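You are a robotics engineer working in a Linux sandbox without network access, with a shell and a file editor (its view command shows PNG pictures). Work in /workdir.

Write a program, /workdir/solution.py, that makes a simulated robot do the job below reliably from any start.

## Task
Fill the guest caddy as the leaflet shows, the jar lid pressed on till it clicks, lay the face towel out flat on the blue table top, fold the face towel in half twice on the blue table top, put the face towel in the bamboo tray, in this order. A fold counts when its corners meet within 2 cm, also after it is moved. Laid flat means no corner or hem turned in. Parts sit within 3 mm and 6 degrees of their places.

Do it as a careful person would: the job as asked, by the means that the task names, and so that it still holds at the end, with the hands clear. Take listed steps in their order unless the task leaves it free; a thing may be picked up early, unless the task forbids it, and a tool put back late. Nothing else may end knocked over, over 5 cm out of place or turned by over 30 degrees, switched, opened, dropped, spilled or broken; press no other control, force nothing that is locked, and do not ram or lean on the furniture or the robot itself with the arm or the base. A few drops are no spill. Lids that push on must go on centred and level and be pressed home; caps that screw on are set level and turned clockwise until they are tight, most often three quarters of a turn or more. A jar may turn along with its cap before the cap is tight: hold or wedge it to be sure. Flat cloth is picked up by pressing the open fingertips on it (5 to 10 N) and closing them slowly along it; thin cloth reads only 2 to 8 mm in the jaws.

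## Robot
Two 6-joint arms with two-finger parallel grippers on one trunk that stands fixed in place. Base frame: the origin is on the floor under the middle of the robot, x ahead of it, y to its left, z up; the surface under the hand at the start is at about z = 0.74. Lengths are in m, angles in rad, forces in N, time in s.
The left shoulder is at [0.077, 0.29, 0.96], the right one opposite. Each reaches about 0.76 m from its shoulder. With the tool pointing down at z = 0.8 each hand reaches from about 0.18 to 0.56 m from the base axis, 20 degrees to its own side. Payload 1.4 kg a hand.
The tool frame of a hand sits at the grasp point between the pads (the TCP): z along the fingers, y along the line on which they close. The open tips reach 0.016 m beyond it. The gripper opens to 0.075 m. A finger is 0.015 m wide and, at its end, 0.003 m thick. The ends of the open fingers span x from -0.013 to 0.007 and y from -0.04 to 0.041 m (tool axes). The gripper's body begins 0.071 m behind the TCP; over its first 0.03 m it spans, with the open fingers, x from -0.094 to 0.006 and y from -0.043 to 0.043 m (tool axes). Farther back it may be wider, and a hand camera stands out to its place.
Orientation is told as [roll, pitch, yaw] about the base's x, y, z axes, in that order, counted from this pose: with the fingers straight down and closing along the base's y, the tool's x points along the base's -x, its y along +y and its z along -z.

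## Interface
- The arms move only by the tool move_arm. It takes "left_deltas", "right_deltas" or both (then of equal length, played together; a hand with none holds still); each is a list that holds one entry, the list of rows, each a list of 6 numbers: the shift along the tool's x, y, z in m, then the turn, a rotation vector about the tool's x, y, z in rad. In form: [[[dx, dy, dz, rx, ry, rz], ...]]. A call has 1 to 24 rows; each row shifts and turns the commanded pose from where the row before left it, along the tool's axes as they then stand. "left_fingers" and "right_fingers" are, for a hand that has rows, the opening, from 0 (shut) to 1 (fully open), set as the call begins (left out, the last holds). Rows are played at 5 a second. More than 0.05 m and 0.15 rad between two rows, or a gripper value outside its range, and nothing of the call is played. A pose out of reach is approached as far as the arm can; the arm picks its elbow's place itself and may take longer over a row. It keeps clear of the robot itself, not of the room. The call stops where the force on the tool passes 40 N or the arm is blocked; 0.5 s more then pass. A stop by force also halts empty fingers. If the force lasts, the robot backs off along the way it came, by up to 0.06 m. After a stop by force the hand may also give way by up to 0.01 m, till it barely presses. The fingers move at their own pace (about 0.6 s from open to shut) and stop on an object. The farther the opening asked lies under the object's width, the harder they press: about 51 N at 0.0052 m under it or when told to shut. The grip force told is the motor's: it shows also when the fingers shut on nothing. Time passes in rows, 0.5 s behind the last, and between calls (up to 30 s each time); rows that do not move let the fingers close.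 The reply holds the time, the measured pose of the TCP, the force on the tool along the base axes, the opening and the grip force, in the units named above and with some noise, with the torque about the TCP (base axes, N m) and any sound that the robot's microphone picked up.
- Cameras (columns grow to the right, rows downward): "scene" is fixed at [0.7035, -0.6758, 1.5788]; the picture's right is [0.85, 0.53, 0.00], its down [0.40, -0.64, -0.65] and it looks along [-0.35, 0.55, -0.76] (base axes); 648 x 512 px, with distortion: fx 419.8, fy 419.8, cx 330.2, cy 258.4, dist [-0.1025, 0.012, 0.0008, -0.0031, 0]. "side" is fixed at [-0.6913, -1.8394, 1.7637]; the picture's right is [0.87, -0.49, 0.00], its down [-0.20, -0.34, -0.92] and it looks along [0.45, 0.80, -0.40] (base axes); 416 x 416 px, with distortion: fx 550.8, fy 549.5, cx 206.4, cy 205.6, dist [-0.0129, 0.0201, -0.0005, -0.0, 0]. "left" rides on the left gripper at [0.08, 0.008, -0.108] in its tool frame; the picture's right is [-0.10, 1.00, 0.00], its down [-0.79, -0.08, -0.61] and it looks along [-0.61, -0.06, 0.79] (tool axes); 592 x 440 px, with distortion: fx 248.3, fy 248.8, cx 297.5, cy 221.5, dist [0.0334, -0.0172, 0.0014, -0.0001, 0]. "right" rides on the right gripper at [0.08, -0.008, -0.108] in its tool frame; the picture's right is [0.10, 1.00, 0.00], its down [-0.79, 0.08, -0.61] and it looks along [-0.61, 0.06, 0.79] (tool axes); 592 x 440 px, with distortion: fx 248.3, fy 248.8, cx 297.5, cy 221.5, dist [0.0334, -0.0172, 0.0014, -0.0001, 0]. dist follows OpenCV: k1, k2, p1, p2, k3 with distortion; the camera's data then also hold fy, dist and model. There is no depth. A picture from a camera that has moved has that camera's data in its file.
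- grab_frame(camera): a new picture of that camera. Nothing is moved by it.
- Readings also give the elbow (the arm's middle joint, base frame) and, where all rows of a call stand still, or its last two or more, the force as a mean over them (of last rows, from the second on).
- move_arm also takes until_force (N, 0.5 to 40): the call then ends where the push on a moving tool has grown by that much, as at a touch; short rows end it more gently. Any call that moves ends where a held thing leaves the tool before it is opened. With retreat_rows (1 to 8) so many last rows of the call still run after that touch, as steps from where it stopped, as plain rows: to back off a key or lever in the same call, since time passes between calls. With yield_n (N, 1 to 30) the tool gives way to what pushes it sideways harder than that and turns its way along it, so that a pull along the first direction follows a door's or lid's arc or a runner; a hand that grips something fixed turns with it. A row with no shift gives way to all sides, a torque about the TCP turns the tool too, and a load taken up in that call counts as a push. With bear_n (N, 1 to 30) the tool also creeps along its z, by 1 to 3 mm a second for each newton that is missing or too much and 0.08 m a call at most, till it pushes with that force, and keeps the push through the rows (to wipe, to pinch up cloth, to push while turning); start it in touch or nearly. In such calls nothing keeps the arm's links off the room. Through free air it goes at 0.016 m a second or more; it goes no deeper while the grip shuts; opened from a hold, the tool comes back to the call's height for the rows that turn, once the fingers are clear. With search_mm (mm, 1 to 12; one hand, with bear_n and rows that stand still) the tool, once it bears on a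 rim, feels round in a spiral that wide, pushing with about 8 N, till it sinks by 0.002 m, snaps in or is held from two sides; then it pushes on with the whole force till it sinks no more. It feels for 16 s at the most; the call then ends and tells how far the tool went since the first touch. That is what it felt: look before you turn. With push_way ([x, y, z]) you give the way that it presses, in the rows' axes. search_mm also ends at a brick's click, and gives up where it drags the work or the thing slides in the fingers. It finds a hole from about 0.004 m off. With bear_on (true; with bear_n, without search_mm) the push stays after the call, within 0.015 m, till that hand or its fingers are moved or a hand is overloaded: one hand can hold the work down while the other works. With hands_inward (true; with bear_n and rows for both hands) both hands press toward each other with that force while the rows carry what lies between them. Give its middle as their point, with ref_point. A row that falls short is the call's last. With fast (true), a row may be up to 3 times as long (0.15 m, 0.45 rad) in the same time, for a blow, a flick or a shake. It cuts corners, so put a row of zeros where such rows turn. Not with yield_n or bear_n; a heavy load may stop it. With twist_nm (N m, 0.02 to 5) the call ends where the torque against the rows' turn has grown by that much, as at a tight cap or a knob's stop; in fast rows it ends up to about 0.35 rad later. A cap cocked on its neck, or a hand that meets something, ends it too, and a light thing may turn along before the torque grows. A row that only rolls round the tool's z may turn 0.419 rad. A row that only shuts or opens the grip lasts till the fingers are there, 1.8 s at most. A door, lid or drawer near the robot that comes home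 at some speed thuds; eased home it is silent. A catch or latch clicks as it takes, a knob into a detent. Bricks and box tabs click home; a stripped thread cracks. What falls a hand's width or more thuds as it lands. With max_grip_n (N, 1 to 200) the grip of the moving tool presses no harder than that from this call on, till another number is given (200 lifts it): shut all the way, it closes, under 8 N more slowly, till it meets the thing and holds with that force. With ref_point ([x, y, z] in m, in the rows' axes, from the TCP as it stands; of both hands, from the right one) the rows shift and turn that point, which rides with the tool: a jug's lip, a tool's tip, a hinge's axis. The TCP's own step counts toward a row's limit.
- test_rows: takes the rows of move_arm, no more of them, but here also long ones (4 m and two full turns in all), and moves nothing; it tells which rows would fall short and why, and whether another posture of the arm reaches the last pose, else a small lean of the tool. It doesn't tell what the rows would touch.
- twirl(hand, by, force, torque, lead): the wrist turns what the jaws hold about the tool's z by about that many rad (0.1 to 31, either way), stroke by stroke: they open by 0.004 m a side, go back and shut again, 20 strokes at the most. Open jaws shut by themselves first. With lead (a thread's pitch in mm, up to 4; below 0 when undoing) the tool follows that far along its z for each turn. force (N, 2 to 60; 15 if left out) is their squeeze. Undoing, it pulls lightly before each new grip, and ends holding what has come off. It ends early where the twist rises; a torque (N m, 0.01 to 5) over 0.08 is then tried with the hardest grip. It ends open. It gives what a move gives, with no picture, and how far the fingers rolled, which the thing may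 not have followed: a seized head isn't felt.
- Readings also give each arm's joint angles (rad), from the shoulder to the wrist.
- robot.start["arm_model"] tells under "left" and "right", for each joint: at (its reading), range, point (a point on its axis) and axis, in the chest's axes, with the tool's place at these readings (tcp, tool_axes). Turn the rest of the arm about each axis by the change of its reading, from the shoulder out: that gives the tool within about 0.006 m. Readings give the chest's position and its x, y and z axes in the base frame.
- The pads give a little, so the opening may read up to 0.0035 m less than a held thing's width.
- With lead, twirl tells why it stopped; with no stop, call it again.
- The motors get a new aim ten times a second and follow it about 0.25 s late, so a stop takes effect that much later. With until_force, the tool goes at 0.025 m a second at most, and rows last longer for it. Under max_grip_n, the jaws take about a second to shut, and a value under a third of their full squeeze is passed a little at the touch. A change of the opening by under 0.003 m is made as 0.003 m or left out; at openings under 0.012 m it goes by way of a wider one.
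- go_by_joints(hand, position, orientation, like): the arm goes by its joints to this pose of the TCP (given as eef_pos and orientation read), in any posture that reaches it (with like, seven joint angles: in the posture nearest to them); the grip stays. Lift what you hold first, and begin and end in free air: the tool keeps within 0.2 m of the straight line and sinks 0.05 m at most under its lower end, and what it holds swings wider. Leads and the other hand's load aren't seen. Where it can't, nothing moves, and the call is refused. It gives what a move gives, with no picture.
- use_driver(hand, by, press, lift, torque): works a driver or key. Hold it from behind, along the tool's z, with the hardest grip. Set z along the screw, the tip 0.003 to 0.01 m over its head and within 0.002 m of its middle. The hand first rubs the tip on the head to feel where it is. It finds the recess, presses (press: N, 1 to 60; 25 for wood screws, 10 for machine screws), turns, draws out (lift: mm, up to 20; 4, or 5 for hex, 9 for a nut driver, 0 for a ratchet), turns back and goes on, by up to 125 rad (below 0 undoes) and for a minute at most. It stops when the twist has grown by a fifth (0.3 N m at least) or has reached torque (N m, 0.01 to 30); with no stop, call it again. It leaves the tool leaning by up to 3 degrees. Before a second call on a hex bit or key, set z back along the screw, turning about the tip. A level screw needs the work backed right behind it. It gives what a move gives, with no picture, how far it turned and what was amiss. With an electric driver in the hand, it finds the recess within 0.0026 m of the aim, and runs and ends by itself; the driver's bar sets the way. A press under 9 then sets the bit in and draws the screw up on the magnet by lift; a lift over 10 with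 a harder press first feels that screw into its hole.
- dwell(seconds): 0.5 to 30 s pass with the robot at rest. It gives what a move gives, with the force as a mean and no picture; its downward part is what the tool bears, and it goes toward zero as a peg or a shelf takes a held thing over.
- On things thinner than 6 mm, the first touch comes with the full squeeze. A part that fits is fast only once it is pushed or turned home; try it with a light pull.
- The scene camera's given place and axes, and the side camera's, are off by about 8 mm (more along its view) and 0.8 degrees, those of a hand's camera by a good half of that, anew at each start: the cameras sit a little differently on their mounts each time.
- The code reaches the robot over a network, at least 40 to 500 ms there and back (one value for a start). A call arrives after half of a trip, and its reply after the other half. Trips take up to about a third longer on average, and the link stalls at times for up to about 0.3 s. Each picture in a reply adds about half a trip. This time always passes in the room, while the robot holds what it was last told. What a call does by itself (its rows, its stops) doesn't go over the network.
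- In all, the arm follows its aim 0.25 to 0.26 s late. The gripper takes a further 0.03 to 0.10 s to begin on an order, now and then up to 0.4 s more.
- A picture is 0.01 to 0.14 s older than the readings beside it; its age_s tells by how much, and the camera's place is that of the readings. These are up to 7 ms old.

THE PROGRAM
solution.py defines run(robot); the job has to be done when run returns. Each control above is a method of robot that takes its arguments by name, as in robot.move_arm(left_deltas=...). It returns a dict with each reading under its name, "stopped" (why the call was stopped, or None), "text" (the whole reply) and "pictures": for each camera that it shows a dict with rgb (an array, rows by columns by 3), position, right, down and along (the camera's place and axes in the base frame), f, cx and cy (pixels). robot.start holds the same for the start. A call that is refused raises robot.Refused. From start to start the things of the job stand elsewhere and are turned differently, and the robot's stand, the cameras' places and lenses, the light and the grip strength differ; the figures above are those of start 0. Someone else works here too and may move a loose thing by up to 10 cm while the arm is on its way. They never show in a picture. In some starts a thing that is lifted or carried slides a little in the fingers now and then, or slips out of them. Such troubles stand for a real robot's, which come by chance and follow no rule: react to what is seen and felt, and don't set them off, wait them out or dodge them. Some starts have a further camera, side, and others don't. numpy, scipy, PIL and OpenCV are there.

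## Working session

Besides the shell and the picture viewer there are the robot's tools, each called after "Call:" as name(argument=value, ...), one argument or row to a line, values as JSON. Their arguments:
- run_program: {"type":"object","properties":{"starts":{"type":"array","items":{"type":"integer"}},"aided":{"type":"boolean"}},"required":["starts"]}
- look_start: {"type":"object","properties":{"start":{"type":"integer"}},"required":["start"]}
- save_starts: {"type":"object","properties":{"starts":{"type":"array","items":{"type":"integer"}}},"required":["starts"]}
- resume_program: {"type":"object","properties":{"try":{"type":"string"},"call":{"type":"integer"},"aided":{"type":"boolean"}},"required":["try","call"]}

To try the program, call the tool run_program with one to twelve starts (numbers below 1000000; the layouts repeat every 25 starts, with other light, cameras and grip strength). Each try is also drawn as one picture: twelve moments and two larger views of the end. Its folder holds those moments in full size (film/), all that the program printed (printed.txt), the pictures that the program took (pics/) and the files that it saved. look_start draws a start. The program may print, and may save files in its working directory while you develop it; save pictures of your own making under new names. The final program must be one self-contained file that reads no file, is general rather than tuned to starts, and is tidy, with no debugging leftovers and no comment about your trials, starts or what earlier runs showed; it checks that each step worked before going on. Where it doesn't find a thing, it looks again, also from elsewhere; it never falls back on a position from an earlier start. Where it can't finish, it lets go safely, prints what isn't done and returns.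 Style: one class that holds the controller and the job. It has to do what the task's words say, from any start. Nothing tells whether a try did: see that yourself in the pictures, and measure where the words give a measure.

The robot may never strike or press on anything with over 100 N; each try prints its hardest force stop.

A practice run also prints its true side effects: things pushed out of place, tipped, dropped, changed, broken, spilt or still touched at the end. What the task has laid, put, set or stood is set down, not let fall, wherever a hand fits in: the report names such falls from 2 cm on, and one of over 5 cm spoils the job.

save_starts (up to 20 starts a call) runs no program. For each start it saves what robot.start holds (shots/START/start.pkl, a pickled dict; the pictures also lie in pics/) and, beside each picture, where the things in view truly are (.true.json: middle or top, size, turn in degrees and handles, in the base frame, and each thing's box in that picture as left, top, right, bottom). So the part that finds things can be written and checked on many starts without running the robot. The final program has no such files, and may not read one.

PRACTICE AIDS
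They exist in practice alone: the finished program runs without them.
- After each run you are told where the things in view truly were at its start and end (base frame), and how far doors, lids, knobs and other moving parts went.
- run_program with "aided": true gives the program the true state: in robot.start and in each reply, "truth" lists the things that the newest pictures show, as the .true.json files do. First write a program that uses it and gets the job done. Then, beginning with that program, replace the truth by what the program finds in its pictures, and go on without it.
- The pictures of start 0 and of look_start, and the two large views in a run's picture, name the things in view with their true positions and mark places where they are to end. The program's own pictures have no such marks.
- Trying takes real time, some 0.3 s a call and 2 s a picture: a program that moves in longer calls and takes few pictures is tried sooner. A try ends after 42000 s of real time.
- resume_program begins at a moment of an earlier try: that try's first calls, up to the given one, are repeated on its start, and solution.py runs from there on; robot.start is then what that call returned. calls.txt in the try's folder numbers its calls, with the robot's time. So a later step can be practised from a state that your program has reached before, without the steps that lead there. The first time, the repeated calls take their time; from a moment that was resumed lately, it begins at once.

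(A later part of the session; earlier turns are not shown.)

```bash
cd /workdir/dev; grep '^844' /tmp/rl.txt | cut -c1-100; python - <<'EOF'
import pickle,cv2,numpy as np
O=[o for o in pickle.load(open('/tmp/rf_088_start844.pkl','rb')) if o['n']>1000 and o['share']>.885]
for o in O: print(o['n'],o['why'])
ims=[cv2.putText(cv2.resize(o['im'],None,fx=1.2,fy=1.2),'%d %.2f %s'%(o['n'],o['share'],o['why'][:4]),(2,12),0,.42,(0,0,255),1) for o in O]; cols=7
while len(ims)%cols: ims.append(ims[0]*0)
cv2.imwrite('/workdir/view/a.png',np.vstack([np.hstack(ims[i:i+cols]) for i in range(0,len(ims),cols)]))
EOF
```

```text
844 222 78     -> 98ok   lay rot 0.2  l(321, -92) y-1.5 p 0.0 r(365,-344) y-1.4 p 0.0
844 250 98ok   -> 49     f1           l(466, -55) y-1.5 p 0.5 r(498,-323) y 1.7 p 0.3
844 354 97ok   -> 50     f1           l(451, -71) y-1.5 p 0.4 r(489,-341) y 1.7 p 0.3
844 534 92MmS  -> 95ok   lay rot 0.2  l(317, -92) y-1.3 p-0.0 r(374,-348) y 1.9 p-0.0
844 559 95ok   -> 96ok   lay rot 0.1  l(338, -99) y-1.6 p 0.1 r(366,-357) y 1.6 p-0.0
844 579 96ok   -> 95ok   lay rot 0.1  l(326, -93) y-1.4 p 0.0 r(354,-351) y 1.6 p 0.0
844 608 95ok   -> 50     f1           l(456, -64) y-1.5 p 0.4 r(487,-334) y 1.7 p 0.3
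844 756 96ok   -> 49     f1           l(450, -42) y-1.4 p 0.3 r(495,-307) y 1.7 p 0.3
844 1013 96ok   -> 49     f1           l(459, -66) y-1.5 p 0.4 r(478,-335) y 1.6 p 0.3
844 1219 94M    -> 94S    lay rot 0.2  l(321, -88) y-1.4 p-0.0 r(367,-348) y-1.3 p-0.0
844 1242 94S    -> 95S    lay rot 0.1  l(339, -81) y-1.5 p-0.0 r(362,-348) y-1.5 p 0.0
844 1262 95S    -> 94S    lay rot 0.1  l(340, -82) y-1.4 p-0.0 r(356,-349) y-1.5 p 0.0
844 1282 94S    -> 96ok   lay rot 0.1  l(323, -87) y-1.6 p 0.0 r(353,-349) y-1.4 p-0.0
844 1302 96ok   -> 48     f1           l(471, -74) y-1.5 p 0.4 r(481,-346) y 1.6 p 0.3
844 1384 81     -> 35                  r(625,-306) y 0.0 p 0.5
844 1632 71     -> 90MS   OVER rot 0.6 l(424,  -7) y-1.0 p 0.1 r(586,-225) y 0.6 p 0.3
844 1658 90MS   -> 95MS   lay rot 0.0  l(317,-106) y-1.4 p 0.1 r(325,-350) y-0.1 p 0.0
844 1682 95MS   -> 95MS   lay rot 0.1  l(316, -82) y-1.5 p-0.0 r(347,-351) y-1.4 p 0.0
844 1701 95MS   -> 94MS   lay rot 0.1  l(317, -77) y-1.5 p-0.0 r(354,-351) y-1.4 p 0.0
844 1720 94MS   -> 94MS   lay rot 0.1  l(322, -80) y-1.5 p-0.0 r(356,-347) y-1.4 p 0.0
844 1738 94MS   -> 28                  r(589, -63) y 0.1 p 0.5
844 1842 95MS   -> 96MS   lay rot 0.1  l(340, -90) y-1.5 p 0.0 r(372,-355) y-1.5 p 0.0
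844 1862 96MS   -> 95MS   lay rot 0.1  l(327, -87) y-1.4 p 0.0 r(358,-352) y-1.4 p 0.0
844 1884 95MS   -> 97MS   lay rot 0.1  l(327, -85) y-1.4 p 0.0 r(353,-348) y 1.6 p-0.0
844 1903 97MS   -> 95MS   lay rot 0.1  l(339, -77) y-1.5 p 0.0 r(356,-352) y 1.6 p-0.0
844 1922 95MS   -> 50                  r(587, -60) y 0.1 p 0.4
844 1989 90MS   -> 94MS   lay rot 0.0  l(345, -91) y-1.3 p 0.1 r(354,-326) y 1.6 p-0.0
844 2012 94MS   -> 94MS   lay rot 0.1  l(340, -94) y-1.4 p 0.1 r(366,-358) y 1.5 p-0.0
844 2032 94MS   -> 44                  r(587, -62) y 0.1 p 0.5
844 2209 89S    -> 89MS   lay rot 0.1  l(332, -96) y-1.4 p 0.1 r(362,-360) y-1.4 p 0.0
844 2228 89MS   -> 42                  r(610,-310) y 0.1 p 0.3
844 2292 92S    -> 93S    lay rot 0.1  l(331, -88) y-1.5 p-0.0 r(347,-351) y-1.5 p 0.0
844 2314 93S    -> 93S    lay rot 0.1  l(334, -80) y-1.5 p 0.0 r(349,-353) y 1.6 p-0.0
844 2336 93S    -> 93S    lay rot 0.1  l(339, -77) y-1.4 p-0.0 r(363,-344) y 1.6 p-0.0
844 2354 93S    -> 83     lay rot 0.1  l(329, -90) y-1.5 p 0.0 r(349,-350) y-1.5 p 0.0
844 2374 83     -> 53     OVER rot 0.2 l(543, -58) y-1.4 p 0.7 r(593,-310) y 1.7 p-0.2
844 2416 78     -> 40                  r(586,-296) y 0.2 p 0.3
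844 2495 92MS   -> 92MmS  lay rot 0.0  l(342, -74) y-1.5 p 0.0 r(346,-341) y-1.3 p 0.0
844 2513 92MmS  -> 93MS   lay rot 0.1  l(327, -93) y-1.4 p 0.0 r(362,-352) y-1.3 p-0.0
844 2538 93MS   -> 91MmS  lay rot 0.1  l(327, -91) y-1.4 p 0.0 r(364,-351) y-1.3 p 0.0
844 2556 91MmS  -> 51                  r(620,-296) y 0.2 p 0.4
844 2661 90S    -> 36                  r(576, -96) y-1.6 p-0.4
844 2712 81     -> 37                  r(604,-254) y 0.5 p 0.4
844 2771 82     -> 94MmS  OVER rot 0.5 l(468, -21) y-0.8 p 0.3 r(589,-249) y 2.0 p-0.0
844 2794 94MmS  -> 92MS   lay rot 0.1  l(307, -83) y-1.4 p 0.0 r(331,-349) y-1.4 p 0.0
844 2816 92MS   -> 82     f1           l(450, -76) y-1.4 p 0.5 r(483,-333) y 1.7 p 0.3
844 2833 82     -> 89MS   lay rot 0.1  l(342, -86) y-1.6 p-0.0 r(363,-347) y-1.4 p 0.0
844 2854 89MS   -> 81     OVER rot 0.2 l(571, -78) y-0.6 p 0.7 r(632,-320) y 0.1 p 0.5
844 2879 81     -> 44                  r(565, -50) y 0.2 p 0.5
844 2922 92MS   -> 33     lay rot 0.1  l(335,-104) y-1.5 p 0.2 r(350,-358) y 1.6 p-0.0
844 2968 92MS   -> 87     f1           l(442, -68) y-1.5 p 0.4 r(467,-345) y 1.7 p 0.3
844 2993 87     -> 94M    lay rot 0.1  l(327, -86) y-1.6 p-0.0 r(356,-347) y-1.3 p 0.0
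844 3011 94M    -> 47     f1           l(452, -83) y-1.4 p 0.4 r(494,-339) y 1.7 p 0.3
844 3317 91MmS  -> 84     f1           l(435, -87) y-1.3 p 0.3 r(494,-333) y 1.9 p 0.3
844 3336 84     -> 74     lay rot 0.3  l(312,-131) y-1.3 p 0.2 r(380,-372) y-1.1 p-0.0
1013 ok   mis  6 miss [8 5 2 7] extra [  0  -3  -7 -10] rag []
1219 M    mis 13 miss [2 1 8 2] extra [-13  -8 -13  -2] rag []
1242 S    mis  6 miss [4 0 6 5] extra [ -3 -22  -9   1] rag []
1262 S    mis  8 miss [4 1 7 4] extra [ -5 -17  -7  -3] rag []
1282 S    mis  8 miss [3 3 7 6] extra [ -8 -16  -8  -2] rag []
1302 ok   mis  8 miss [7 7 5 5] extra [ -1 -15  -7   1] rag []
1658 MS   mis 15 miss [7 3 6 9] extra [-15 -23 -18   1] rag []
1682 MS   mis 10 miss [5 3 2 4] extra [  1 -21 -15   5] rag []
1701 MS   mis 15 miss [1 4 0 4] extra [  2 -14 -20   2] rag []
1720 MS   mis 15 miss [1 5 1 5] extra [  0 -15 -17  -5] rag []
1738 MS   mis 15 miss [5 5 1 6] extra [  0 -16 -17  -1] rag []
1842 MS   mis 14 miss [2 8 3 5] extra [  1  -8 -17  -4] rag []
1862 MS   mis 15 miss [3 5 1 5] extra [  3 -10 -16  -5] rag []
1884 MS   mis 15 miss [1 8 0 5] extra [  4  -7 -18  -7] rag []
1903 MS   mis 15 miss [1 6 2 6] extra [  7 -14 -17   3] rag []
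1922 MS   mis 14 miss [5 5 3 7] extra [  4 -14 -17  -1] rag []
1989 MS   mis 24 miss [10  1  1  9] extra [-11 -40   1 -10] rag []
2012 MS   mis 17 miss [8 2 2 7] extra [ -2 -27  -3  -1] rag []
2032 MS   mis 19 miss [8 2 2 6] extra [ -3 -30  -4  -3] rag []
2209 S    mis  8 miss [8 2 3 6] extra [ -2 -43 -12  -4] rag []
2228 MS   mis 15 miss [1 2 1 5] extra [ -3 -22 -29 -17] rag []
2292 S    mis  6 miss [8 1 2 5] extra [  1 -35  -8  -4] rag []
2314 S    mis  6 miss [1 2 2 5] extra [  4 -34 -10  -1] rag []
2336 S    mis  6 miss [3 0 2 4] extra [ -1 -32 -10  -1] rag []
2354 S    mis  7 miss [5 5 6 3] extra [ -1 -20  -9 -11] rag []
2495 MS   mis 15 miss [0 3 6 6] extra [-18  -6  -9 -13] rag []
2513 MmS  mis 12 miss [ 5  1  6 15] extra [-16  -2 -12 -13] rag []
2538 MS   mis 13 miss [4 4 6 7] extra [-17   1  -8 -14] rag []
2556 MmS  mis 16 miss [ 4  3  5 22] extra [-14  -1 -20 -17] rag []
2661 S    mis  6 miss [2 4 2 8] extra [-14 -36  -7  -1] rag []
2794 MmS  mis 14 miss [10  0  1 18] extra [  7  -3 -39   2] rag []
2816 MS   mis 11 miss [6 5 3 6] extra [-10  -7 -14 -16] rag []
2854 MS   mis 21 miss [6 2 1 1] extra [ -6   0 -49  -9] rag []
2922 MS   mis 16 miss [ 2  1  5 11] extra [-11 -10 -17  -7] rag []
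2968 MS   mis 17 miss [1 2 9 7] extra [-20  -9 -15  -3] rag []
3011 M    mis 12 miss [3 4 2 5] extra [-14 -10 -11  -5] rag []
3317 MmS  mis 11 miss [ 3  3 11 15] extra [-20 -13 -14  -5] rag []
```

View /workdir/view/a.png

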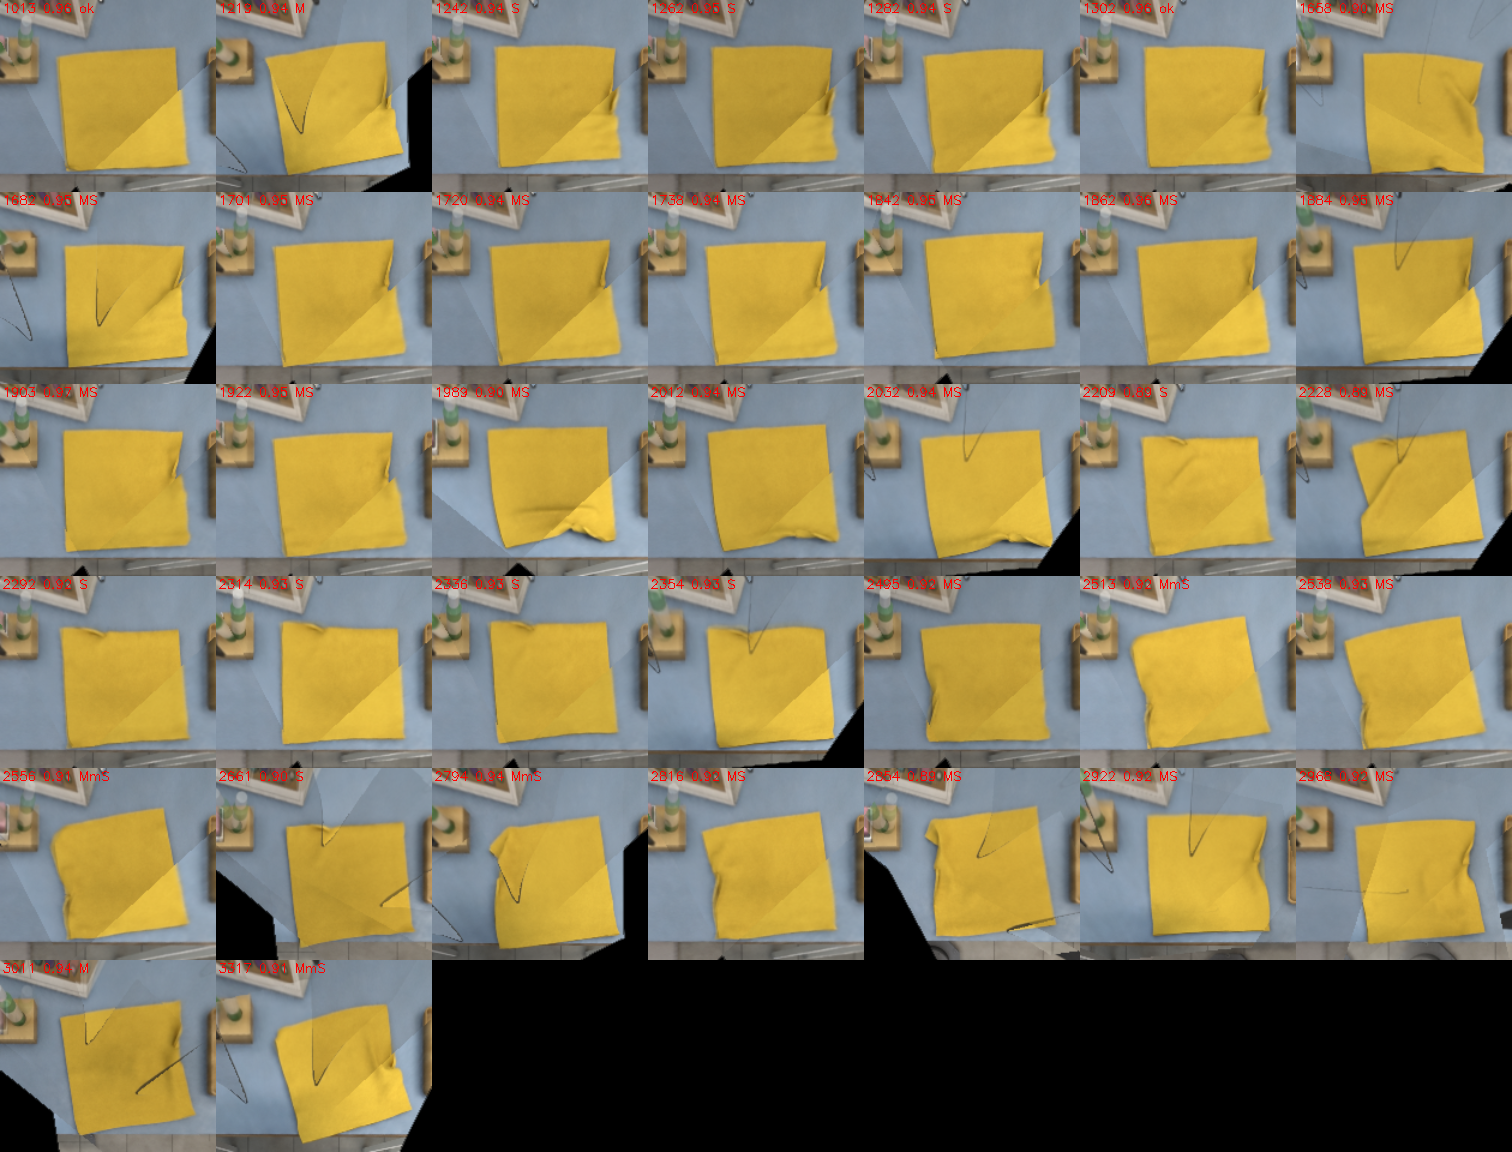

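```bash
cd /workdir/dev; python rz.py twice; grep once /tmp/rq.txt | grep -v ' ok ' | cut -c1-100 | head -40
```

```text
825 562  once 1 MSL  mis 21 miss [ 2  6 16  8] extra [-10  62 -12 -65] rag [15  8] [(564, (0.92))]
832 469  once 1 MmSL mis 21 miss [ 2 27 11 11] extra [ 24  63 -25 -11] rag [13 12] [(471, (0.93))]
832 739  once 2 R   | R    mis 11 miss [ 1  5 14  9] extra [-3 -4  8 -6] rag [20 10] [(745, (0.92))]
832 892  once 2 R   | R    mis  9 miss [ 2  1  7 12] extra [ 0 -4  1 -7] rag [ 6 19] [(898, (0.92))]
832 938  once 1 MmSL mis 26 miss [69 70 11 12] extra [ 165   66 -137   74] rag [4 2] [(940, (0.93))]
832 1604  once 1 MSL  mis 15 miss [4 9 2 1] extra [ 15  88 -51  -2] rag [3 3] [(1606, (0.93))]
832 1626  once 1 MSLR mis 19 miss [ 1 11  0  2] extra [ 18  79 -75   4] rag [ 4 48] [(1628, (0.9))]
832 1709  once 2 R   | R    mis 13 miss [12  5 15 14] extra [ 4 -1  2 -8] rag [29 41] [(1715, (0.92)
844 1175  once 2 MmSL| MmSLR mis 19 miss [11 17  0 18] extra [-25  80 -69 -37] rag [11 41] [(1180, (
844 1323  once 2 mR  | LR   mis 12 miss [ 5  5 16  9] extra [ -2 -11  12  -2] rag [29 11] [(1329, (0
826 300  once 2 R   | R    mis 10 miss [7 3 8 8] extra [ 4  0  4 -7] rag [10 31] [(306, (0.93))]
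837 366  once 1 mSL  mis 13 miss [ 3 20  6  7] extra [ 19  89  -5 -38] rag [6 8] [(368, (0.92))]
847 248  once 2 R   | R    mis 10 miss [ 1  5 13  6] extra [-4 -2  3 -1] rag [17  7] [(254, (0.92))]
847 306  once 1 MmSL mis 15 miss [ 4 26 13  5] extra [  5 112   4 -56] rag [12  9] [(308, (0.92))]
847 948  once 2 R   | R    mis 10 miss [ 4  0 11  9] extra [ 0 -8  4  0] rag [26 14] [(954, (0.93))]
847 1004  once 1 MmLR mis 21 miss [ 4 39  9 12] extra [ 44   3 -11 -10] rag [28 29] [(1006, (0.91))]
847 1700  once 1 SLR  mis 12 miss [11  9  4  9] extra [  4   0  14 -17] rag [ 9 38] [(1702, (0.92))]
847 1747  once 1 MmSLR mis 22 miss [20  2 11 11] extra [   6   -9 -114   55] rag [18  2] [(1749, (0.
847 3079  once 2 R   | R    mis 10 miss [ 3  6 14 13] extra [-1 -4  6 -1] rag [23 21] [(3085, (0.93)
847 3130  once 1 MmSLR mis 28 miss [19 46 15  7] extra [  70   82 -130  -20] rag [34  7] [(3132, (0.
830 418  once 2 R   | R    mis  8 miss [0 6 8 8] extra [ 5  6  5 -5] rag [28  9] [(424, (0.92))]
830 796  once 2 S   | S    mis  7 miss [ 5  6 10  7] extra [  0  11   5 -20] rag [11  9] [(802, (0.9
830 2143  once 2 R   | R    mis  8 miss [ 3  6  7 11] extra [ 5  3  7 -1] rag [ 8 31] [(2149, (0.93)
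830 2845  once 1 MmSLR mis 27 miss [85 74  1  5] extra [ 203   -4 -134  153] rag [62 23] [(2847, (0.
842 326  once 2 R   | R    mis 10 miss [ 5  3  8 14] extra [-4 -5  4 -5] rag [ 8 23] [(332, (0.93))]
843 292  once 2 R   | R    mis 12 miss [ 2  6 16 14] extra [-6 -3  7 -6] rag [21 17] [(299, (0.92))]
843 341  once 1 MmSLR mis 19 miss [ 8 31 19  9] extra [-17  70  -2  -5] rag [28 11] [(343, (0.92))]
843 467  once 1 MmSL mis 16 miss [ 6 24  2  5] extra [ 39  76 -19 -20] rag [7 7] [(470, (0.93))]
```

View /workdir/view/a.png

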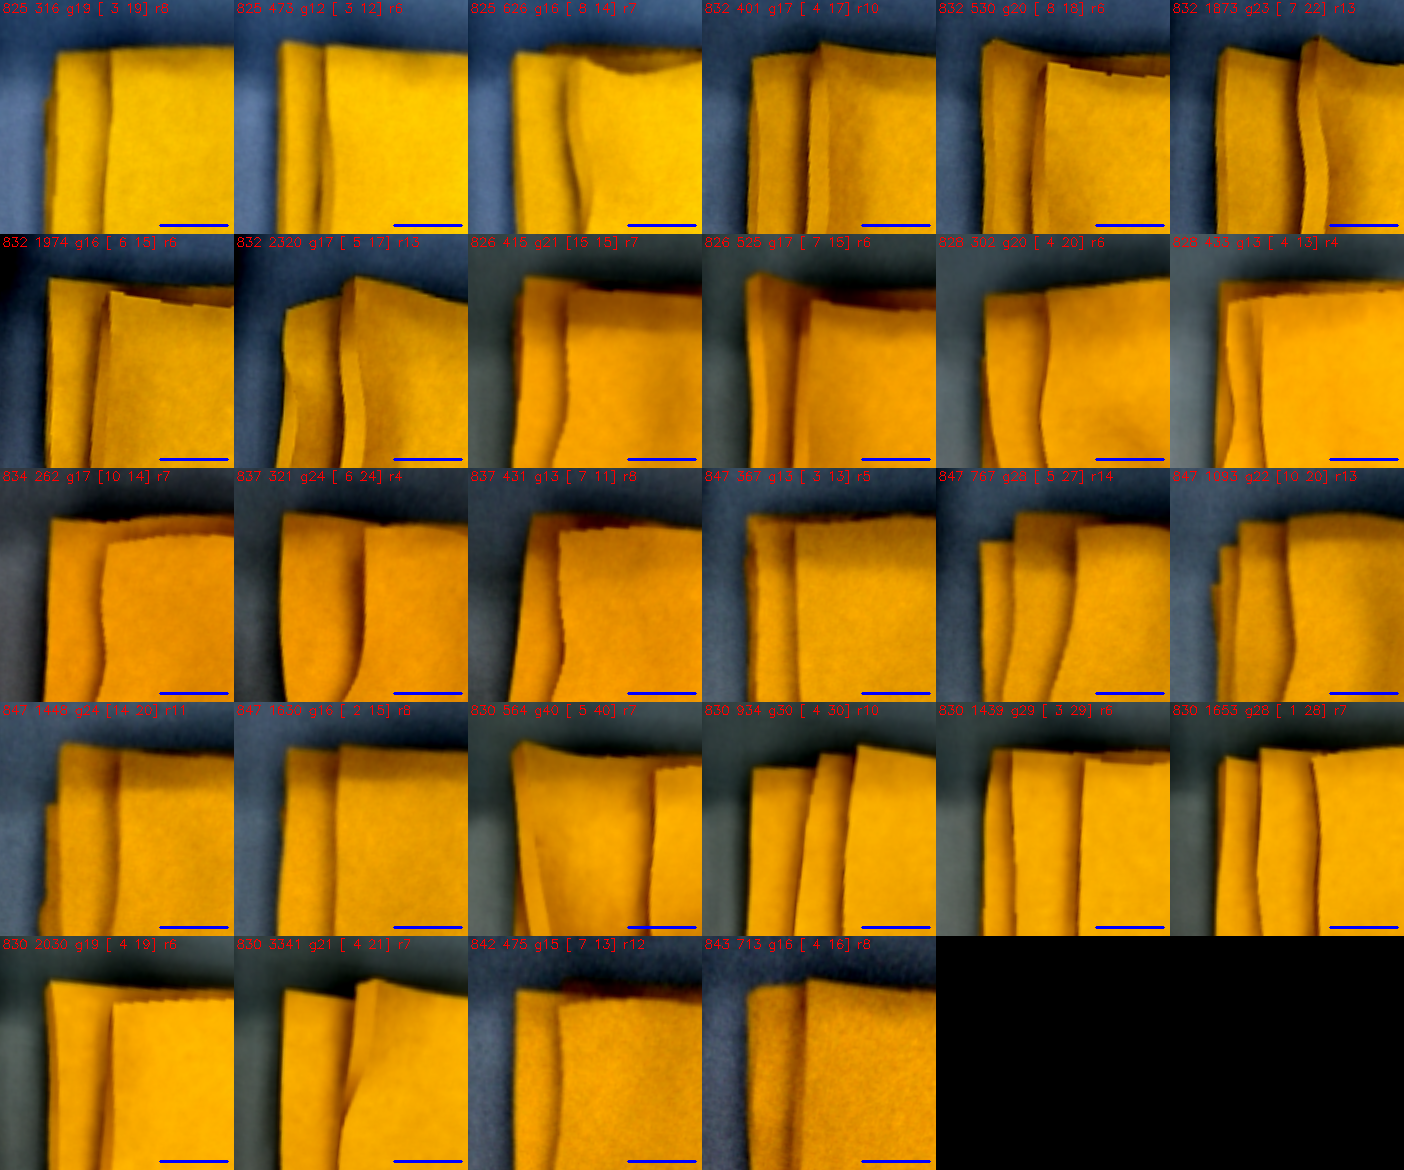

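```bash
cd /workdir/dev; cat > g15.py <<'EOF'
import sys,re
from g4 import ROWS
L={0:.58,1:.63,2:.63,3:.53,4:.58,5:.68,6:.58,7:.58,8:.58,9:.58,10:.58,11:.63,13:.63,12:.58,14:.63,15:.53,16:.53,17:.53,18:.53,23:.53,19:.68,20:.53,21:.63,22:.68,24:.68}
for r in sorted((r for r in ROWS if 'f2' in r and r['f2'][0]<45),key=lambda r:(L[int(r['s'])%25],r['s'])):
    print(L[int(r['s'])%25],int(r['s'])%25,r['s'],r['call'],r.get('short',''),'j',r.get('j2'),'w',r['f2'][0],'o',r['f2'][1][1],'f',r['f2'][1][0],'g',r.get('gtable'))
EOF
python g15.py 075 079 080 | cut -c1-100; grep -n "short" x34.py xw.py | head; grep -h "f2\." ../runs/080_start*/log.txt | head -8 | cut -c1-250
```

```text
0.53 15 440 84 0.019 j 4.2 w 22 o [2, -8, 12] f [2, 12, 3] g 26
0.53 15 440 389 0.013 j 4.9 w 23 o [-2, -5, 16] f [7, 18, 17] g 21
0.53 3 453 307 0.013 j 4.6 w 25 o [-7, -12, 5] f [19, 20, 3] g 20
0.53 15 465 123 0.013 j 4.2 w 21 o [-3, -20, -3] f [-3, 3, 1] g 24
0.53 15 465 298 0.013 j 3.8 w 27 o [4, -20, 6] f [2, -9, -8] g 27
0.53 15 490 51 0.013 j 4.0 w 16 o [-1, -4, 12] f [2, 5, 3] g 17
0.53 15 490 207 0.013 j 4.2 w 28 o [-13, -26, -8] f [-8, -11, -18] g 23
0.53 15 490 395 0.013 j 3.8 w 16 o [-8, -10, 4] f [-2, 3, -4] g 18
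0.53 15 590 180 ...S4/50 j 4.3 w 30 o [4, -4, 26] f [5, 0, 0] g None
0.53 15 590 382 ...S0/25 j 4.3 w 37 o [12, -25, 7] f [23, 23, 8] g None
0.53 15 615 171 ...S0/25 j 4.2 w 23 o [-2, -4, 10] f [5, 23, 16] g None
0.53 15 615 398 ...S0/25 j 4.9 w 28 o [0, -18, 11] f [5, -4, -5] g None
0.53 15 640 234 ...S4/25 j 8.2 w 35 o [1, -7, 28] f [5, -10, -10] g None
0.53 15 690 48 ...S0/50 j 4.3 w 26 o [14, -3, 22] f [10, 7, 5] g None
0.53 15 690 222 ...S0/50 j 3.8 w 31 o [-2, -22, 8] f [4, -4, -16] g None
0.53 15 690 470 ...S4/25 j 8.2 w 16 o [2, -9, 5] f [6, 3, -5] g None
0.53 15 715 104 ...S0/50 j 3.6 w 38 o [-3, -15, 22] f [6, 7, 2] g 9
0.53 15 715 426 ...S0/62 j 3.9 w 16 o [-6, -5, 10] f [2, 1, -5] g 15
0.53 15 740 250 ...S4/50 j 8.6 w 19 o [-1, -13, 6] f [4, -2, -6] g 17
0.53 15 765 47 ...S0/62 j 5.0 w 19 o [7, -10, 9] f [8, 8, 9] g 21
0.53 15 765 367 ...S4/50 j 8.3 w 18 o [0, -13, 5] f [8, 5, 4] g 18
0.53 15 790 116 ...S4/50 j 10.5 w 14 o [-5, -9, 5] f [6, -1, -5] g 12
0.53 15 790 309 ...S4/50 j 7.7 w 21 o [-3, -13, 6] f [6, 5, -5] g 19
0.58 6 456 213 0.013 j 3.8 w 30 o [-5, -9, 13] f [24, 13, 27] g None
0.58 6 456 339 0.013 j 4.6 w 41 o [2, -19, 22] f [23, 15, 10] g 34
0.58 7 457 191 0.013 j 4.3 w 15 o [1, -5, 8] f [-3, -9, -1] g 16
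0.58 6 481 404 0.019 j 4.5 w 20 o [-2, 3, 16] f [6, 18, 12] g 21
0.58 6 556 105 ...S0/50 j 4.2 w 17 o [-5, -6, 10] f [6, 12, 7] g None
0.58 6 556 422 ...S4/25 j 9.1 w 16 o [-3, -9, 6] f [6, 4, 0] g None
0.58 6 581 96 ...S0/25 j 4.2 w 37 o [-2, -21, 16] f [6, 4, -1] g None
0.58 6 581 266 ...S4/25 j 4.5 w 40 o [4, 0, 39] f [7, 6, 4] g None
0.58 6 606 46 ...S0/50 j 4.0 w 34 o [10, -10, 23] f [8, 14, 5] g None
0.58 6 606 257 ...S0/25 j 4.0 w 20 o [-1, -13, 6] f [4, -1, -4] g None
0.58 6 631 200 ...S0/25 j 4.0 w 31 o [0, -5, 26] f [6, 12, 4] g None
0.58 6 631 456 ...S0/25 j 4.8 w 30 o [-4, -16, 13] f [8, 3, -3] g None
0.58 6 656 71 ...S4/25 j 7.8 w 29 o [-3, 1, 25] f [13, 14, 8] g None
0.58 6 656 268 ...S4/25 j 4.3 w 38 o [5, -1, 36] f [16, 10, 4] g None
0.58 6 681 98 ...S0/25 j 3.8 w 37 o [-2, 3, 31] f [7, 17, 20] g None
0.58 6 681 331 ...S0/25 j 3.8 w 28 o [-3, -12, 15] f [10, 10, 5] g None
0.58 6 706 69 ...S0/50 j 4.1 w 18 o [-2, -6, 10] f [9, 12, 2] g 19
0.58 6 706 248 ...S0/62 j 4.9 w 20 o [5, -15, 3] f [8, 4, 8] g 3
0.58 6 706 412 ...S0/62 j 4.1 w 24 o [4, -5, 19] f [8, 10, 14] g 25
0.58 6 731 105 ...S0/62 j 4.7 w 35 o [-2, -30, 5] f [6, 1, 6] g 37
0.58 6 731 228 ...S4/50 j 4.4 w 30 o [-13, 1, 15] f [-9, -12, -20] g 31
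0.58 6 731 352 ...S4/50 j 3.4 w 31 o [-3, 8, 24] f [3, -4, -12] g 30
0.58 6 756 75 ...S0/50 j 4.2 w 25 o [-5, -14, 5] f [10, 5, -12] g None
0.58 6 756 311 ...S4/50 j 8.1 w 18 o [-3, -11, 5] f [4, -1, -9] g 19
0.58 6 756 463 ...S0/50 j 4.9 w 29 o [-5, -5, 20] f [7, 1, -8] g 27
0.58 6 781 70 ...S0/62 j 4.2 w 32 o [-7, -31, -3] f [5, -7, -10] g 37
0.58 6 781 219 ...S0/50 j 4.2 w 18 o [-2, -6, 11] f [5, 7, -1] g 15
0.58 6 781 365 ...S0/50 j 3.9 w 35 o [11, -7, 28] f [11, 15, 18] g None
0.63 1 476 160 0.013 j 5.6 w 27 o [-4, -25, -4] f [10, 9, 19] g None
0.63 1 501 263 0.019 j 4.6 w 27 o [-1, 0, 17] f [12, 12, 21] g None
0.63 1 501 380 0.013 j 4.5 w 20 o [-12, -17, -2] f [-7, -11, -3] g 14
0.63 1 701 70 ...S4/50 j 8.5 w 18 o [4, -5, 11] f [8, 15, 14] g None
0.63 1 701 358 ...S0/25 j 4.4 w 25 o [-4, -17, 8] f [8, -4, -8] g None
0.63 1 726 68 ...S0/62 j 4.6 w 21 o [2, -8, 12] f [7, 8, 3] g 23
0.63 1 726 280 ...S0/62 j 4.2 w 21 o [7, -2, 16] f [7, 9, 13] g 18
0.63 1 726 518 ...S0/50 j 4.2 w 28 o [10, -10, 18] f [14, 11, 11] g 35
0.63 1 751 66 ...S0/50 j 4.8 w 24 o [2, -12, 12] f [4, -4, -3] g 25
0.63 1 751 278 ...S0/62 j 4.4 w 26 o [-13, -25, -7] f [-1, -5, -15] g 19
0.63 1 776 179 ...S0/50 j 5.1 w 18 o [1, -5, 13] f [5, -4, -4] g 18
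0.63 1 776 332 ...S0/62 j 4.3 w 18 o [3, -11, 7] f [7, -1, 3] g 21
0.63 1 801 440 ...S0/50 j 5.1 w 28 o [2, -14, 14] f [8, 7, 5] g 28
0.68 22 447 181 0.019 j 4.1 w 27 o [4, -8, 16] f [11, -7, 5] g None
[98 199] f2.s1 [[436, 100, 751], [522, -148, 743], [531, -148, 750], [453, 106, 764]] open 0.48 near [18, 9, 9, 18] wide 266 [75.1, 4.1] [[417, 86, 745]]
[100 202] f2.c2 [[469, -27, 856], [522, -148, 743], [531, -148, 750], [490, -27, 864]] open 0.33 near [21, 9, 9, 21] wide 136 [75.1, 4.1] []
[103 206] f2.c3 [[506, -142, 776], [524, -153, 743], [532, -153, 751], [530, -151, 777]] open 0.27 near [21, 6, 3, 3] wide 28 [75.1, 3.8] [[485, -146, 762]]
[108 212] f2.end [[522, -143, 763], [523, -153, 743], [532, -153, 747], [536, -155, 751]] open 0.27 near [10, 9, 4, 4] wide 18 [75.1, 23.8] []
[275 547] f2.s1 [[436, 116, 769], [531, -142, 749], [526, -149, 743], [438, 114, 759]] open 0.49 near [3, 9, 9, 3] wide 280 [75.1, 4.9] [[404, 89, 747]]
[277 550] f2.c2 [[478, -21, 874], [531, -142, 749], [526, -149, 743], [477, -17, 868]] open 0.32 near [4, 9, 9, 4] wide 141 [75.1, 4.1] []
[280 553] f2.c3 [[521, -152, 788], [531, -144, 749], [526, -150, 743], [519, -145, 785]] open 0.25 near [5, 8, 5, 7] wide 13 [75.1, 4.1] [[476, -147, 761]]
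[285 560] f2.end [[533, -163, 755], [531, -143, 748], [525, -150, 743], [532, -145, 763]] open 0.27 near [15, 2, 9, 2] wide 20 [75.1, 24.1] []
```

```bash
cd /workdir/dev; cat > rs.py <<'EOF'
from rq import *
ims=[]
for r in sys.argv[1:]:
    R=pickle.load(open(f'/tmp/rp_{r}.pkl','rb')); O=pickle.load(open(f'/tmp/rf_{r}.pkl','rb'))
    for o,nx in zip(O,O[1:]):
        if not o['why'].startswith('ok'): continue
        near=[a for a in R[o['i']+o['k']:nx['i']] if a['place'][2]<.96]; flat=o['s']['corners']; co=corners_of(flat); txt=''
        for h,(i,j) in (('left',(0,3)),('right',(1,2))):
            a=[a for a in near if a['hand']==h]
            if not a: continue
            v=view_of(a[-1]); mid=(co[i].xy+co[j].xy)/2; away=unit(co[j].xy-co[i].xy); sh=[]
            for sg,e in ((-1,co[i]),(1,co[j])):
                c=Record(xy=mid+sg*.151*away,inward=e.inward)
                try: sh.append(np.round((square_corner(v,c)-c.xy)*1e3).astype(int).tolist())
                except Trouble: sh.append(None)
            yaw,roll,back=Rotation.from_matrix(v.tool@DOWN).as_euler('ZXY')
            txt+=' %s%d y%.1f p%.2f r%.2f %s'%(h[0],len(a),yaw,-back,roll,str(sh).replace(' ',''))
        print(r[-3:],o['n'],'MISS' if nx['share']>.7 else 'ok  ','%.0f'%(100*nx['share']),np.round(flat[1]*1e3).astype(int),txt)
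        if nx['share']>.7: ims.append(cv2.putText(nx['im'],'%s %d'%(r[-3:],nx['n']),(2,12),0,.42,(0,0,255),1))
cols=8
while len(ims)%cols: ims.append(ims[0]*0)
cv2.imwrite('/workdir/view/a.png',np.vstack([np.hstack(ims[i:i+cols]) for i in range(0,len(ims),cols)]))
EOF
python rs.py 088_start830 088_start847 088_start832 | cut -c1-140
```

```text
830 269 ok   52 [ 356 -193]  l1 y-1.6 p0.30 r0.00 [[-2,1],[-3,3]] r1 y1.6 p0.30 r-0.01 [[-2,2],[1,2]]
830 396 ok   52 [ 370 -178]  l1 y-1.6 p0.30 r0.00 [[-5,1],[-7,5]] r1 y1.6 p0.30 r-0.01 [[-12,1],[-3,0]]
830 525 ok   51 [ 338 -183]  l1 y-1.6 p0.29 r-0.00 [[-4,1],[-3,3]] r1 y1.5 p0.30 r-0.00 [[-15,1],[-8,0]]
830 655 ok   52 [ 331 -198]  l1 y-1.6 p0.30 r0.00 [[1,2],[-1,4]] r1 y1.5 p0.30 r0.00 [[-8,1],[0,-1]]
830 774 ok   49 [ 361 -199]  l1 y-1.5 p0.30 r-0.00 [[1,2],[-8,5]] r1 y1.6 p0.30 r-0.00 [[-5,1],[-5,0]]
830 897 ok   52 [ 347 -190]  l1 y-1.5 p0.30 r-0.00 [[-3,3],[-2,7]] r1 y1.6 p0.30 r-0.01 [[-2,-1],[-5,3]]
830 1182 ok   51 [ 381 -202]  l1 y-1.5 p0.31 r0.01 [[3,2],[-7,2]] r1 y1.5 p0.31 r-0.01 [[-6,2],[-4,-1]]
830 1399 ok   51 [ 395 -185]  l1 y-1.4 p0.28 r-0.02 [[-4,2],[-5,4]] r1 y1.7 p0.30 r0.00 [[-16,0],[-8,-1]]
830 1568 MISS 89 [ 321 -183]  l1 y-1.6 p0.30 r0.01 [[0,2],[-4,5]] r1 y1.6 p0.31 r-0.01 [[-7,2],[-3,2]]
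830 1612 ok   52 [ 343 -198]  l1 y-1.6 p0.29 r-0.02 [[-3,2],[-3,4]] r1 y1.5 p0.30 r-0.01 [[-3,1],[-4,2]]
830 1987 ok   50 [ 369 -193]  l1 y-1.4 p0.29 r-0.02 [[-4,0],[-6,4]] r1 y1.7 p0.30 r-0.01 [[-10,0],[-8,2]]
830 2120 ok   52 [ 370 -193]  l1 y-1.5 p0.29 r-0.01 [[-7,-1],[-5,1]] r1 y1.7 p0.30 r-0.02 [[-4,-2],[-8,-1]]
830 2231 ok   52 [ 350 -195]  l1 y-1.6 p0.29 r-0.01 [[-2,3],[-1,5]] r1 y1.5 p0.31 r-0.01 [[-4,0],[-5,0]]
830 2362 MISS 89 [ 349 -197]  l1 y-1.6 p0.29 r-0.01 [[-5,3],[-3,4]] r1 y1.5 p0.30 r-0.01 [[-2,1],[-5,0]]
830 2404 MISS 88 [ 343 -197]  l1 y-1.6 p0.29 r-0.01 [[-5,3],[-4,5]] r1 y1.5 p0.30 r-0.02 [[-3,1],[-5,0]]
830 2447 MISS 92 [ 341 -196]  l1 y-1.6 p0.29 r-0.02 [[6,6],[-5,4]] r1 y1.6 p0.31 r-0.01 [[-2,2],[-3,1]]
830 2491 MISS 86 [ 343 -196]  l1 y-1.6 p0.29 r-0.01 [[0,6],[-7,5]] r1 y1.6 p0.30 r-0.01 [[-2,2],[-4,3]]
830 2530 MISS 89 [ 343 -194]  l1 y-1.6 p0.29 r-0.00 [[-3,3],[-4,6]] r1 y1.5 p0.30 r-0.01 [[-2,1],[-4,2]]
830 2572 MISS 90 [ 346 -192]  l1 y-1.6 p0.29 r-0.00 [[-3,3],[-4,5]] r1 y1.5 p0.30 r-0.01 [[-3,1],[-5,0]]
830 2611 MISS 87 [ 394 -194]  l1 y-1.3 p0.60 r0.00 [None,[-5,7]] r1 y1.5 p0.30 r-0.01 [[-2,2],[-4,2]]
830 2650 ok   52 [ 344 -194]  l1 y-1.6 p0.29 r-0.01 [[-3,3],[-4,5]] r1 y1.5 p0.30 r-0.01 [[-2,2],[-4,2]]
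830 2925 ok   53 [ 324 -195]  l1 y-1.6 p0.30 r0.00 [[-2,3],[-3,4]] r1 y1.5 p0.30 r-0.01 [[-14,3],[-6,-1]]
830 3301 ok   53 [ 353 -183]  l1 y-1.5 p0.30 r0.01 [[-8,1],[-1,5]] r1 y1.6 p0.29 r-0.02 [[-3,0],[-3,-1]]
847 221 ok   49 [ 322 -276]  l1 y-1.7 p0.44 r-0.00 [[-4,3],[-5,7]] r1 y1.4 p0.30 r-0.00 [[-7,-5],[-4,-6]]
847 324 ok   51 [ 331 -290]  l1 y-1.6 p0.30 r-0.01 [[-6,-2],[0,4]] r1 y1.5 p0.30 r0.00 [[-3,0],[-2,-4]]
847 723 ok   50 [ 350 -294]  l1 y-1.5 p0.29 r-0.01 [[-6,4],[-3,8]] r1 y1.6 p0.30 r-0.02 [[-4,1],[-1,-4]]
847 834 MISS 90 [ 337 -284]  l1 y-1.7 p0.44 r-0.00 [[-6,3],[-5,11]] r1 y1.5 p0.31 r-0.00 [[0,1],[-4,-6]]
847 877 MISS 89 [ 344 -294]  l1 y-1.6 p0.29 r0.00 [[-6,4],[-8,5]] r1 y1.6 p0.30 r-0.01 [[1,1],[-3,-6]]
847 924 ok   49 [ 347 -294]  l1 y-1.6 p0.29 r-0.01 [[-1,2],[-6,6]] r1 y1.6 p0.30 r0.01 [[3,0],[-4,-9]]
847 1050 ok   51 [ 364 -285]  l1 y-1.5 p0.29 r0.01 [[0,3],[-6,7]] r1 y1.6 p0.30 r-0.00 [[-4,0],[-2,-7]]
847 1159 ok   51 [ 343 -308]  l1 y-1.6 p0.29 r-0.01 [[-3,4],[-6,9]] r1 y1.6 p0.31 r-0.01 [[-7,2],[-7,-2]]
847 1407 ok   51 [ 338 -291]  l1 y-1.5 p0.29 r0.00 [[0,7],[-6,9]] r1 y1.6 p0.31 r-0.01 [[-10,-1],[-2,-5]]
847 1586 ok   50 [ 358 -314]  l1 y-1.5 p0.30 r0.00 [[1,1],[1,6]] r1 y1.6 p0.30 r-0.01 [[0,11],[1,-7]]
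847 2303 ok   50 [ 332 -295]  l1 y-1.5 p0.43 r-0.01 [[-9,2],[0,6]] r1 y1.4 p0.32 r0.00 [[-6,2],[-4,-5]]
847 2572 ok   49 [ 329 -291]  l1 y-1.7 p0.45 r0.03 [[7,-1],[-5,2]] r1 y1.5 p0.30 r-0.04 [[2,-1],[-9,5]]
847 3054 ok   50 [ 336 -283]  l1 y-1.6 p0.30 r0.00 [[-6,1],[-4,2]] r1 y1.5 p0.31 r-0.01 [[-3,-4],[-6,-7]]
847 3401 ok   50 [ 364 -291]  l1 y-1.6 p0.45 r0.01 [[-2,3],[-6,8]] r1 y1.5 p0.31 r-0.01 [[-3,-3],[-4,-9]]
832 218 ok   51 [ 260 -342]  l1 y-1.6 p0.29 r0.00 [[-4,1],[-1,2]] r1 y1.6 p0.30 r0.00 [[3,2],[-3,1]]
832 356 ok   51 [ 286 -349]  l1 y-1.4 p0.31 r0.01 [[2,-1],[3,7]] r1 y1.6 p0.30 r-0.01 [[-5,-3],[-1,-8]]
832 488 ok   51 [ 293 -349]  l1 y-1.4 p0.31 r0.01 [[-1,4],[-5,4]] r1 y1.6 p0.30 r-0.01 [[-11,-2],[-4,-5]]
832 667 MISS 91 [ 272 -347]  l1 y-1.6 p0.30 r0.02 [[-1,5],[-6,1]] r1 y1.6 p0.30 r-0.00 [[-4,-2],[-5,-4]]
832 713 ok   49 [ 277 -350]  l1 y-1.6 p0.31 r0.02 [[1,0],[-5,2]] r1 y1.6 p0.31 r-0.00 [[-1,-3],[-8,-6]]
832 870 ok   48 [ 276 -356]  l1 y-1.6 p0.30 r0.00 [[-6,0],[-4,3]] r1 y1.6 p0.30 r-0.00 [[-2,-1],[-7,-3]]
832 1004 ok   50 [ 285 -345]  l1 y-1.4 p0.30 r0.01 [[-2,2],[-4,2]] r1 y1.6 p0.30 r-0.01 [[-4,-1],[-4,-4]]
832 1156 ok   52 [ 265 -351]  l1 y-1.5 p0.30 r0.01 [[-2,-1],[-5,1]] r1 y1.7 p0.30 r0.00 [[0,-6],[-5,-7]]
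832 1311 ok   51 [ 258 -349]  l1 y-1.5 p0.29 r0.01 [[-7,2],[-9,7]] r1 y1.5 p0.30 r0.01 [[-5,1],[1,2]]
832 1514 ok   51 [ 255 -340]  l1 y-1.5 p0.29 r0.00 [[-7,4],[-5,7]] r1 y1.5 p0.30 r0.00 [[-7,-1],[-5,0]]
832 1689 ok   49 [ 260 -350]  l1 y-1.6 p0.29 r-0.00 [[-5,4],[-2,4]] r1 y1.6 p0.30 r0.00 [[-4,-1],[-4,-1]]
832 1753 ok   51 [ 254 -336]  l1 y-1.4 p0.29 r-0.00 [[-1,2],[-8,2]] r1 y1.4 p0.30 r-0.01 [[-3,-1],[-6,-7]]
832 1834 ok   51 [ 240 -330]  l1 y-1.6 p0.29 r0.01 [[-2,1],[0,3]] r1 y1.4 p0.30 r-0.00 [[-5,-1],[-6,-5]]
832 1929 ok   52 [ 317 -365]  l1 y-1.3 p0.29 r0.00 [[0,2],[-5,6]] r1 y1.8 p0.30 r-0.01 [[-2,-3],[-5,-5]]
832 2102 ok   51 [ 285 -359]  l1 y-1.5 p0.28 r-0.01 [[3,2],[-2,4]] r1 y1.6 p0.30 r-0.01 [[-5,-1],[-3,-4]]
832 2236 MISS 93 [ 261 -358]  l1 y-1.5 p0.29 r-0.00 [[-6,1],[-5,5]] r1 y1.6 p0.30 r-0.01 [[-10,0],[-4,0]]
832 2281 ok   50 [ 283 -349]  l1 y-1.4 p0.29 r-0.00 [[-1,2],[-5,6]] r1 y1.5 p0.30 r-0.01 [[-4,-3],[-2,-4]]
832 2460 ok   51 [ 260 -349]  l1 y-1.5 p0.30 r0.01 [[-2,2],[-5,7]] r1 y1.6 p0.30 r-0.00 [[-5,2],[-3,0]]
```

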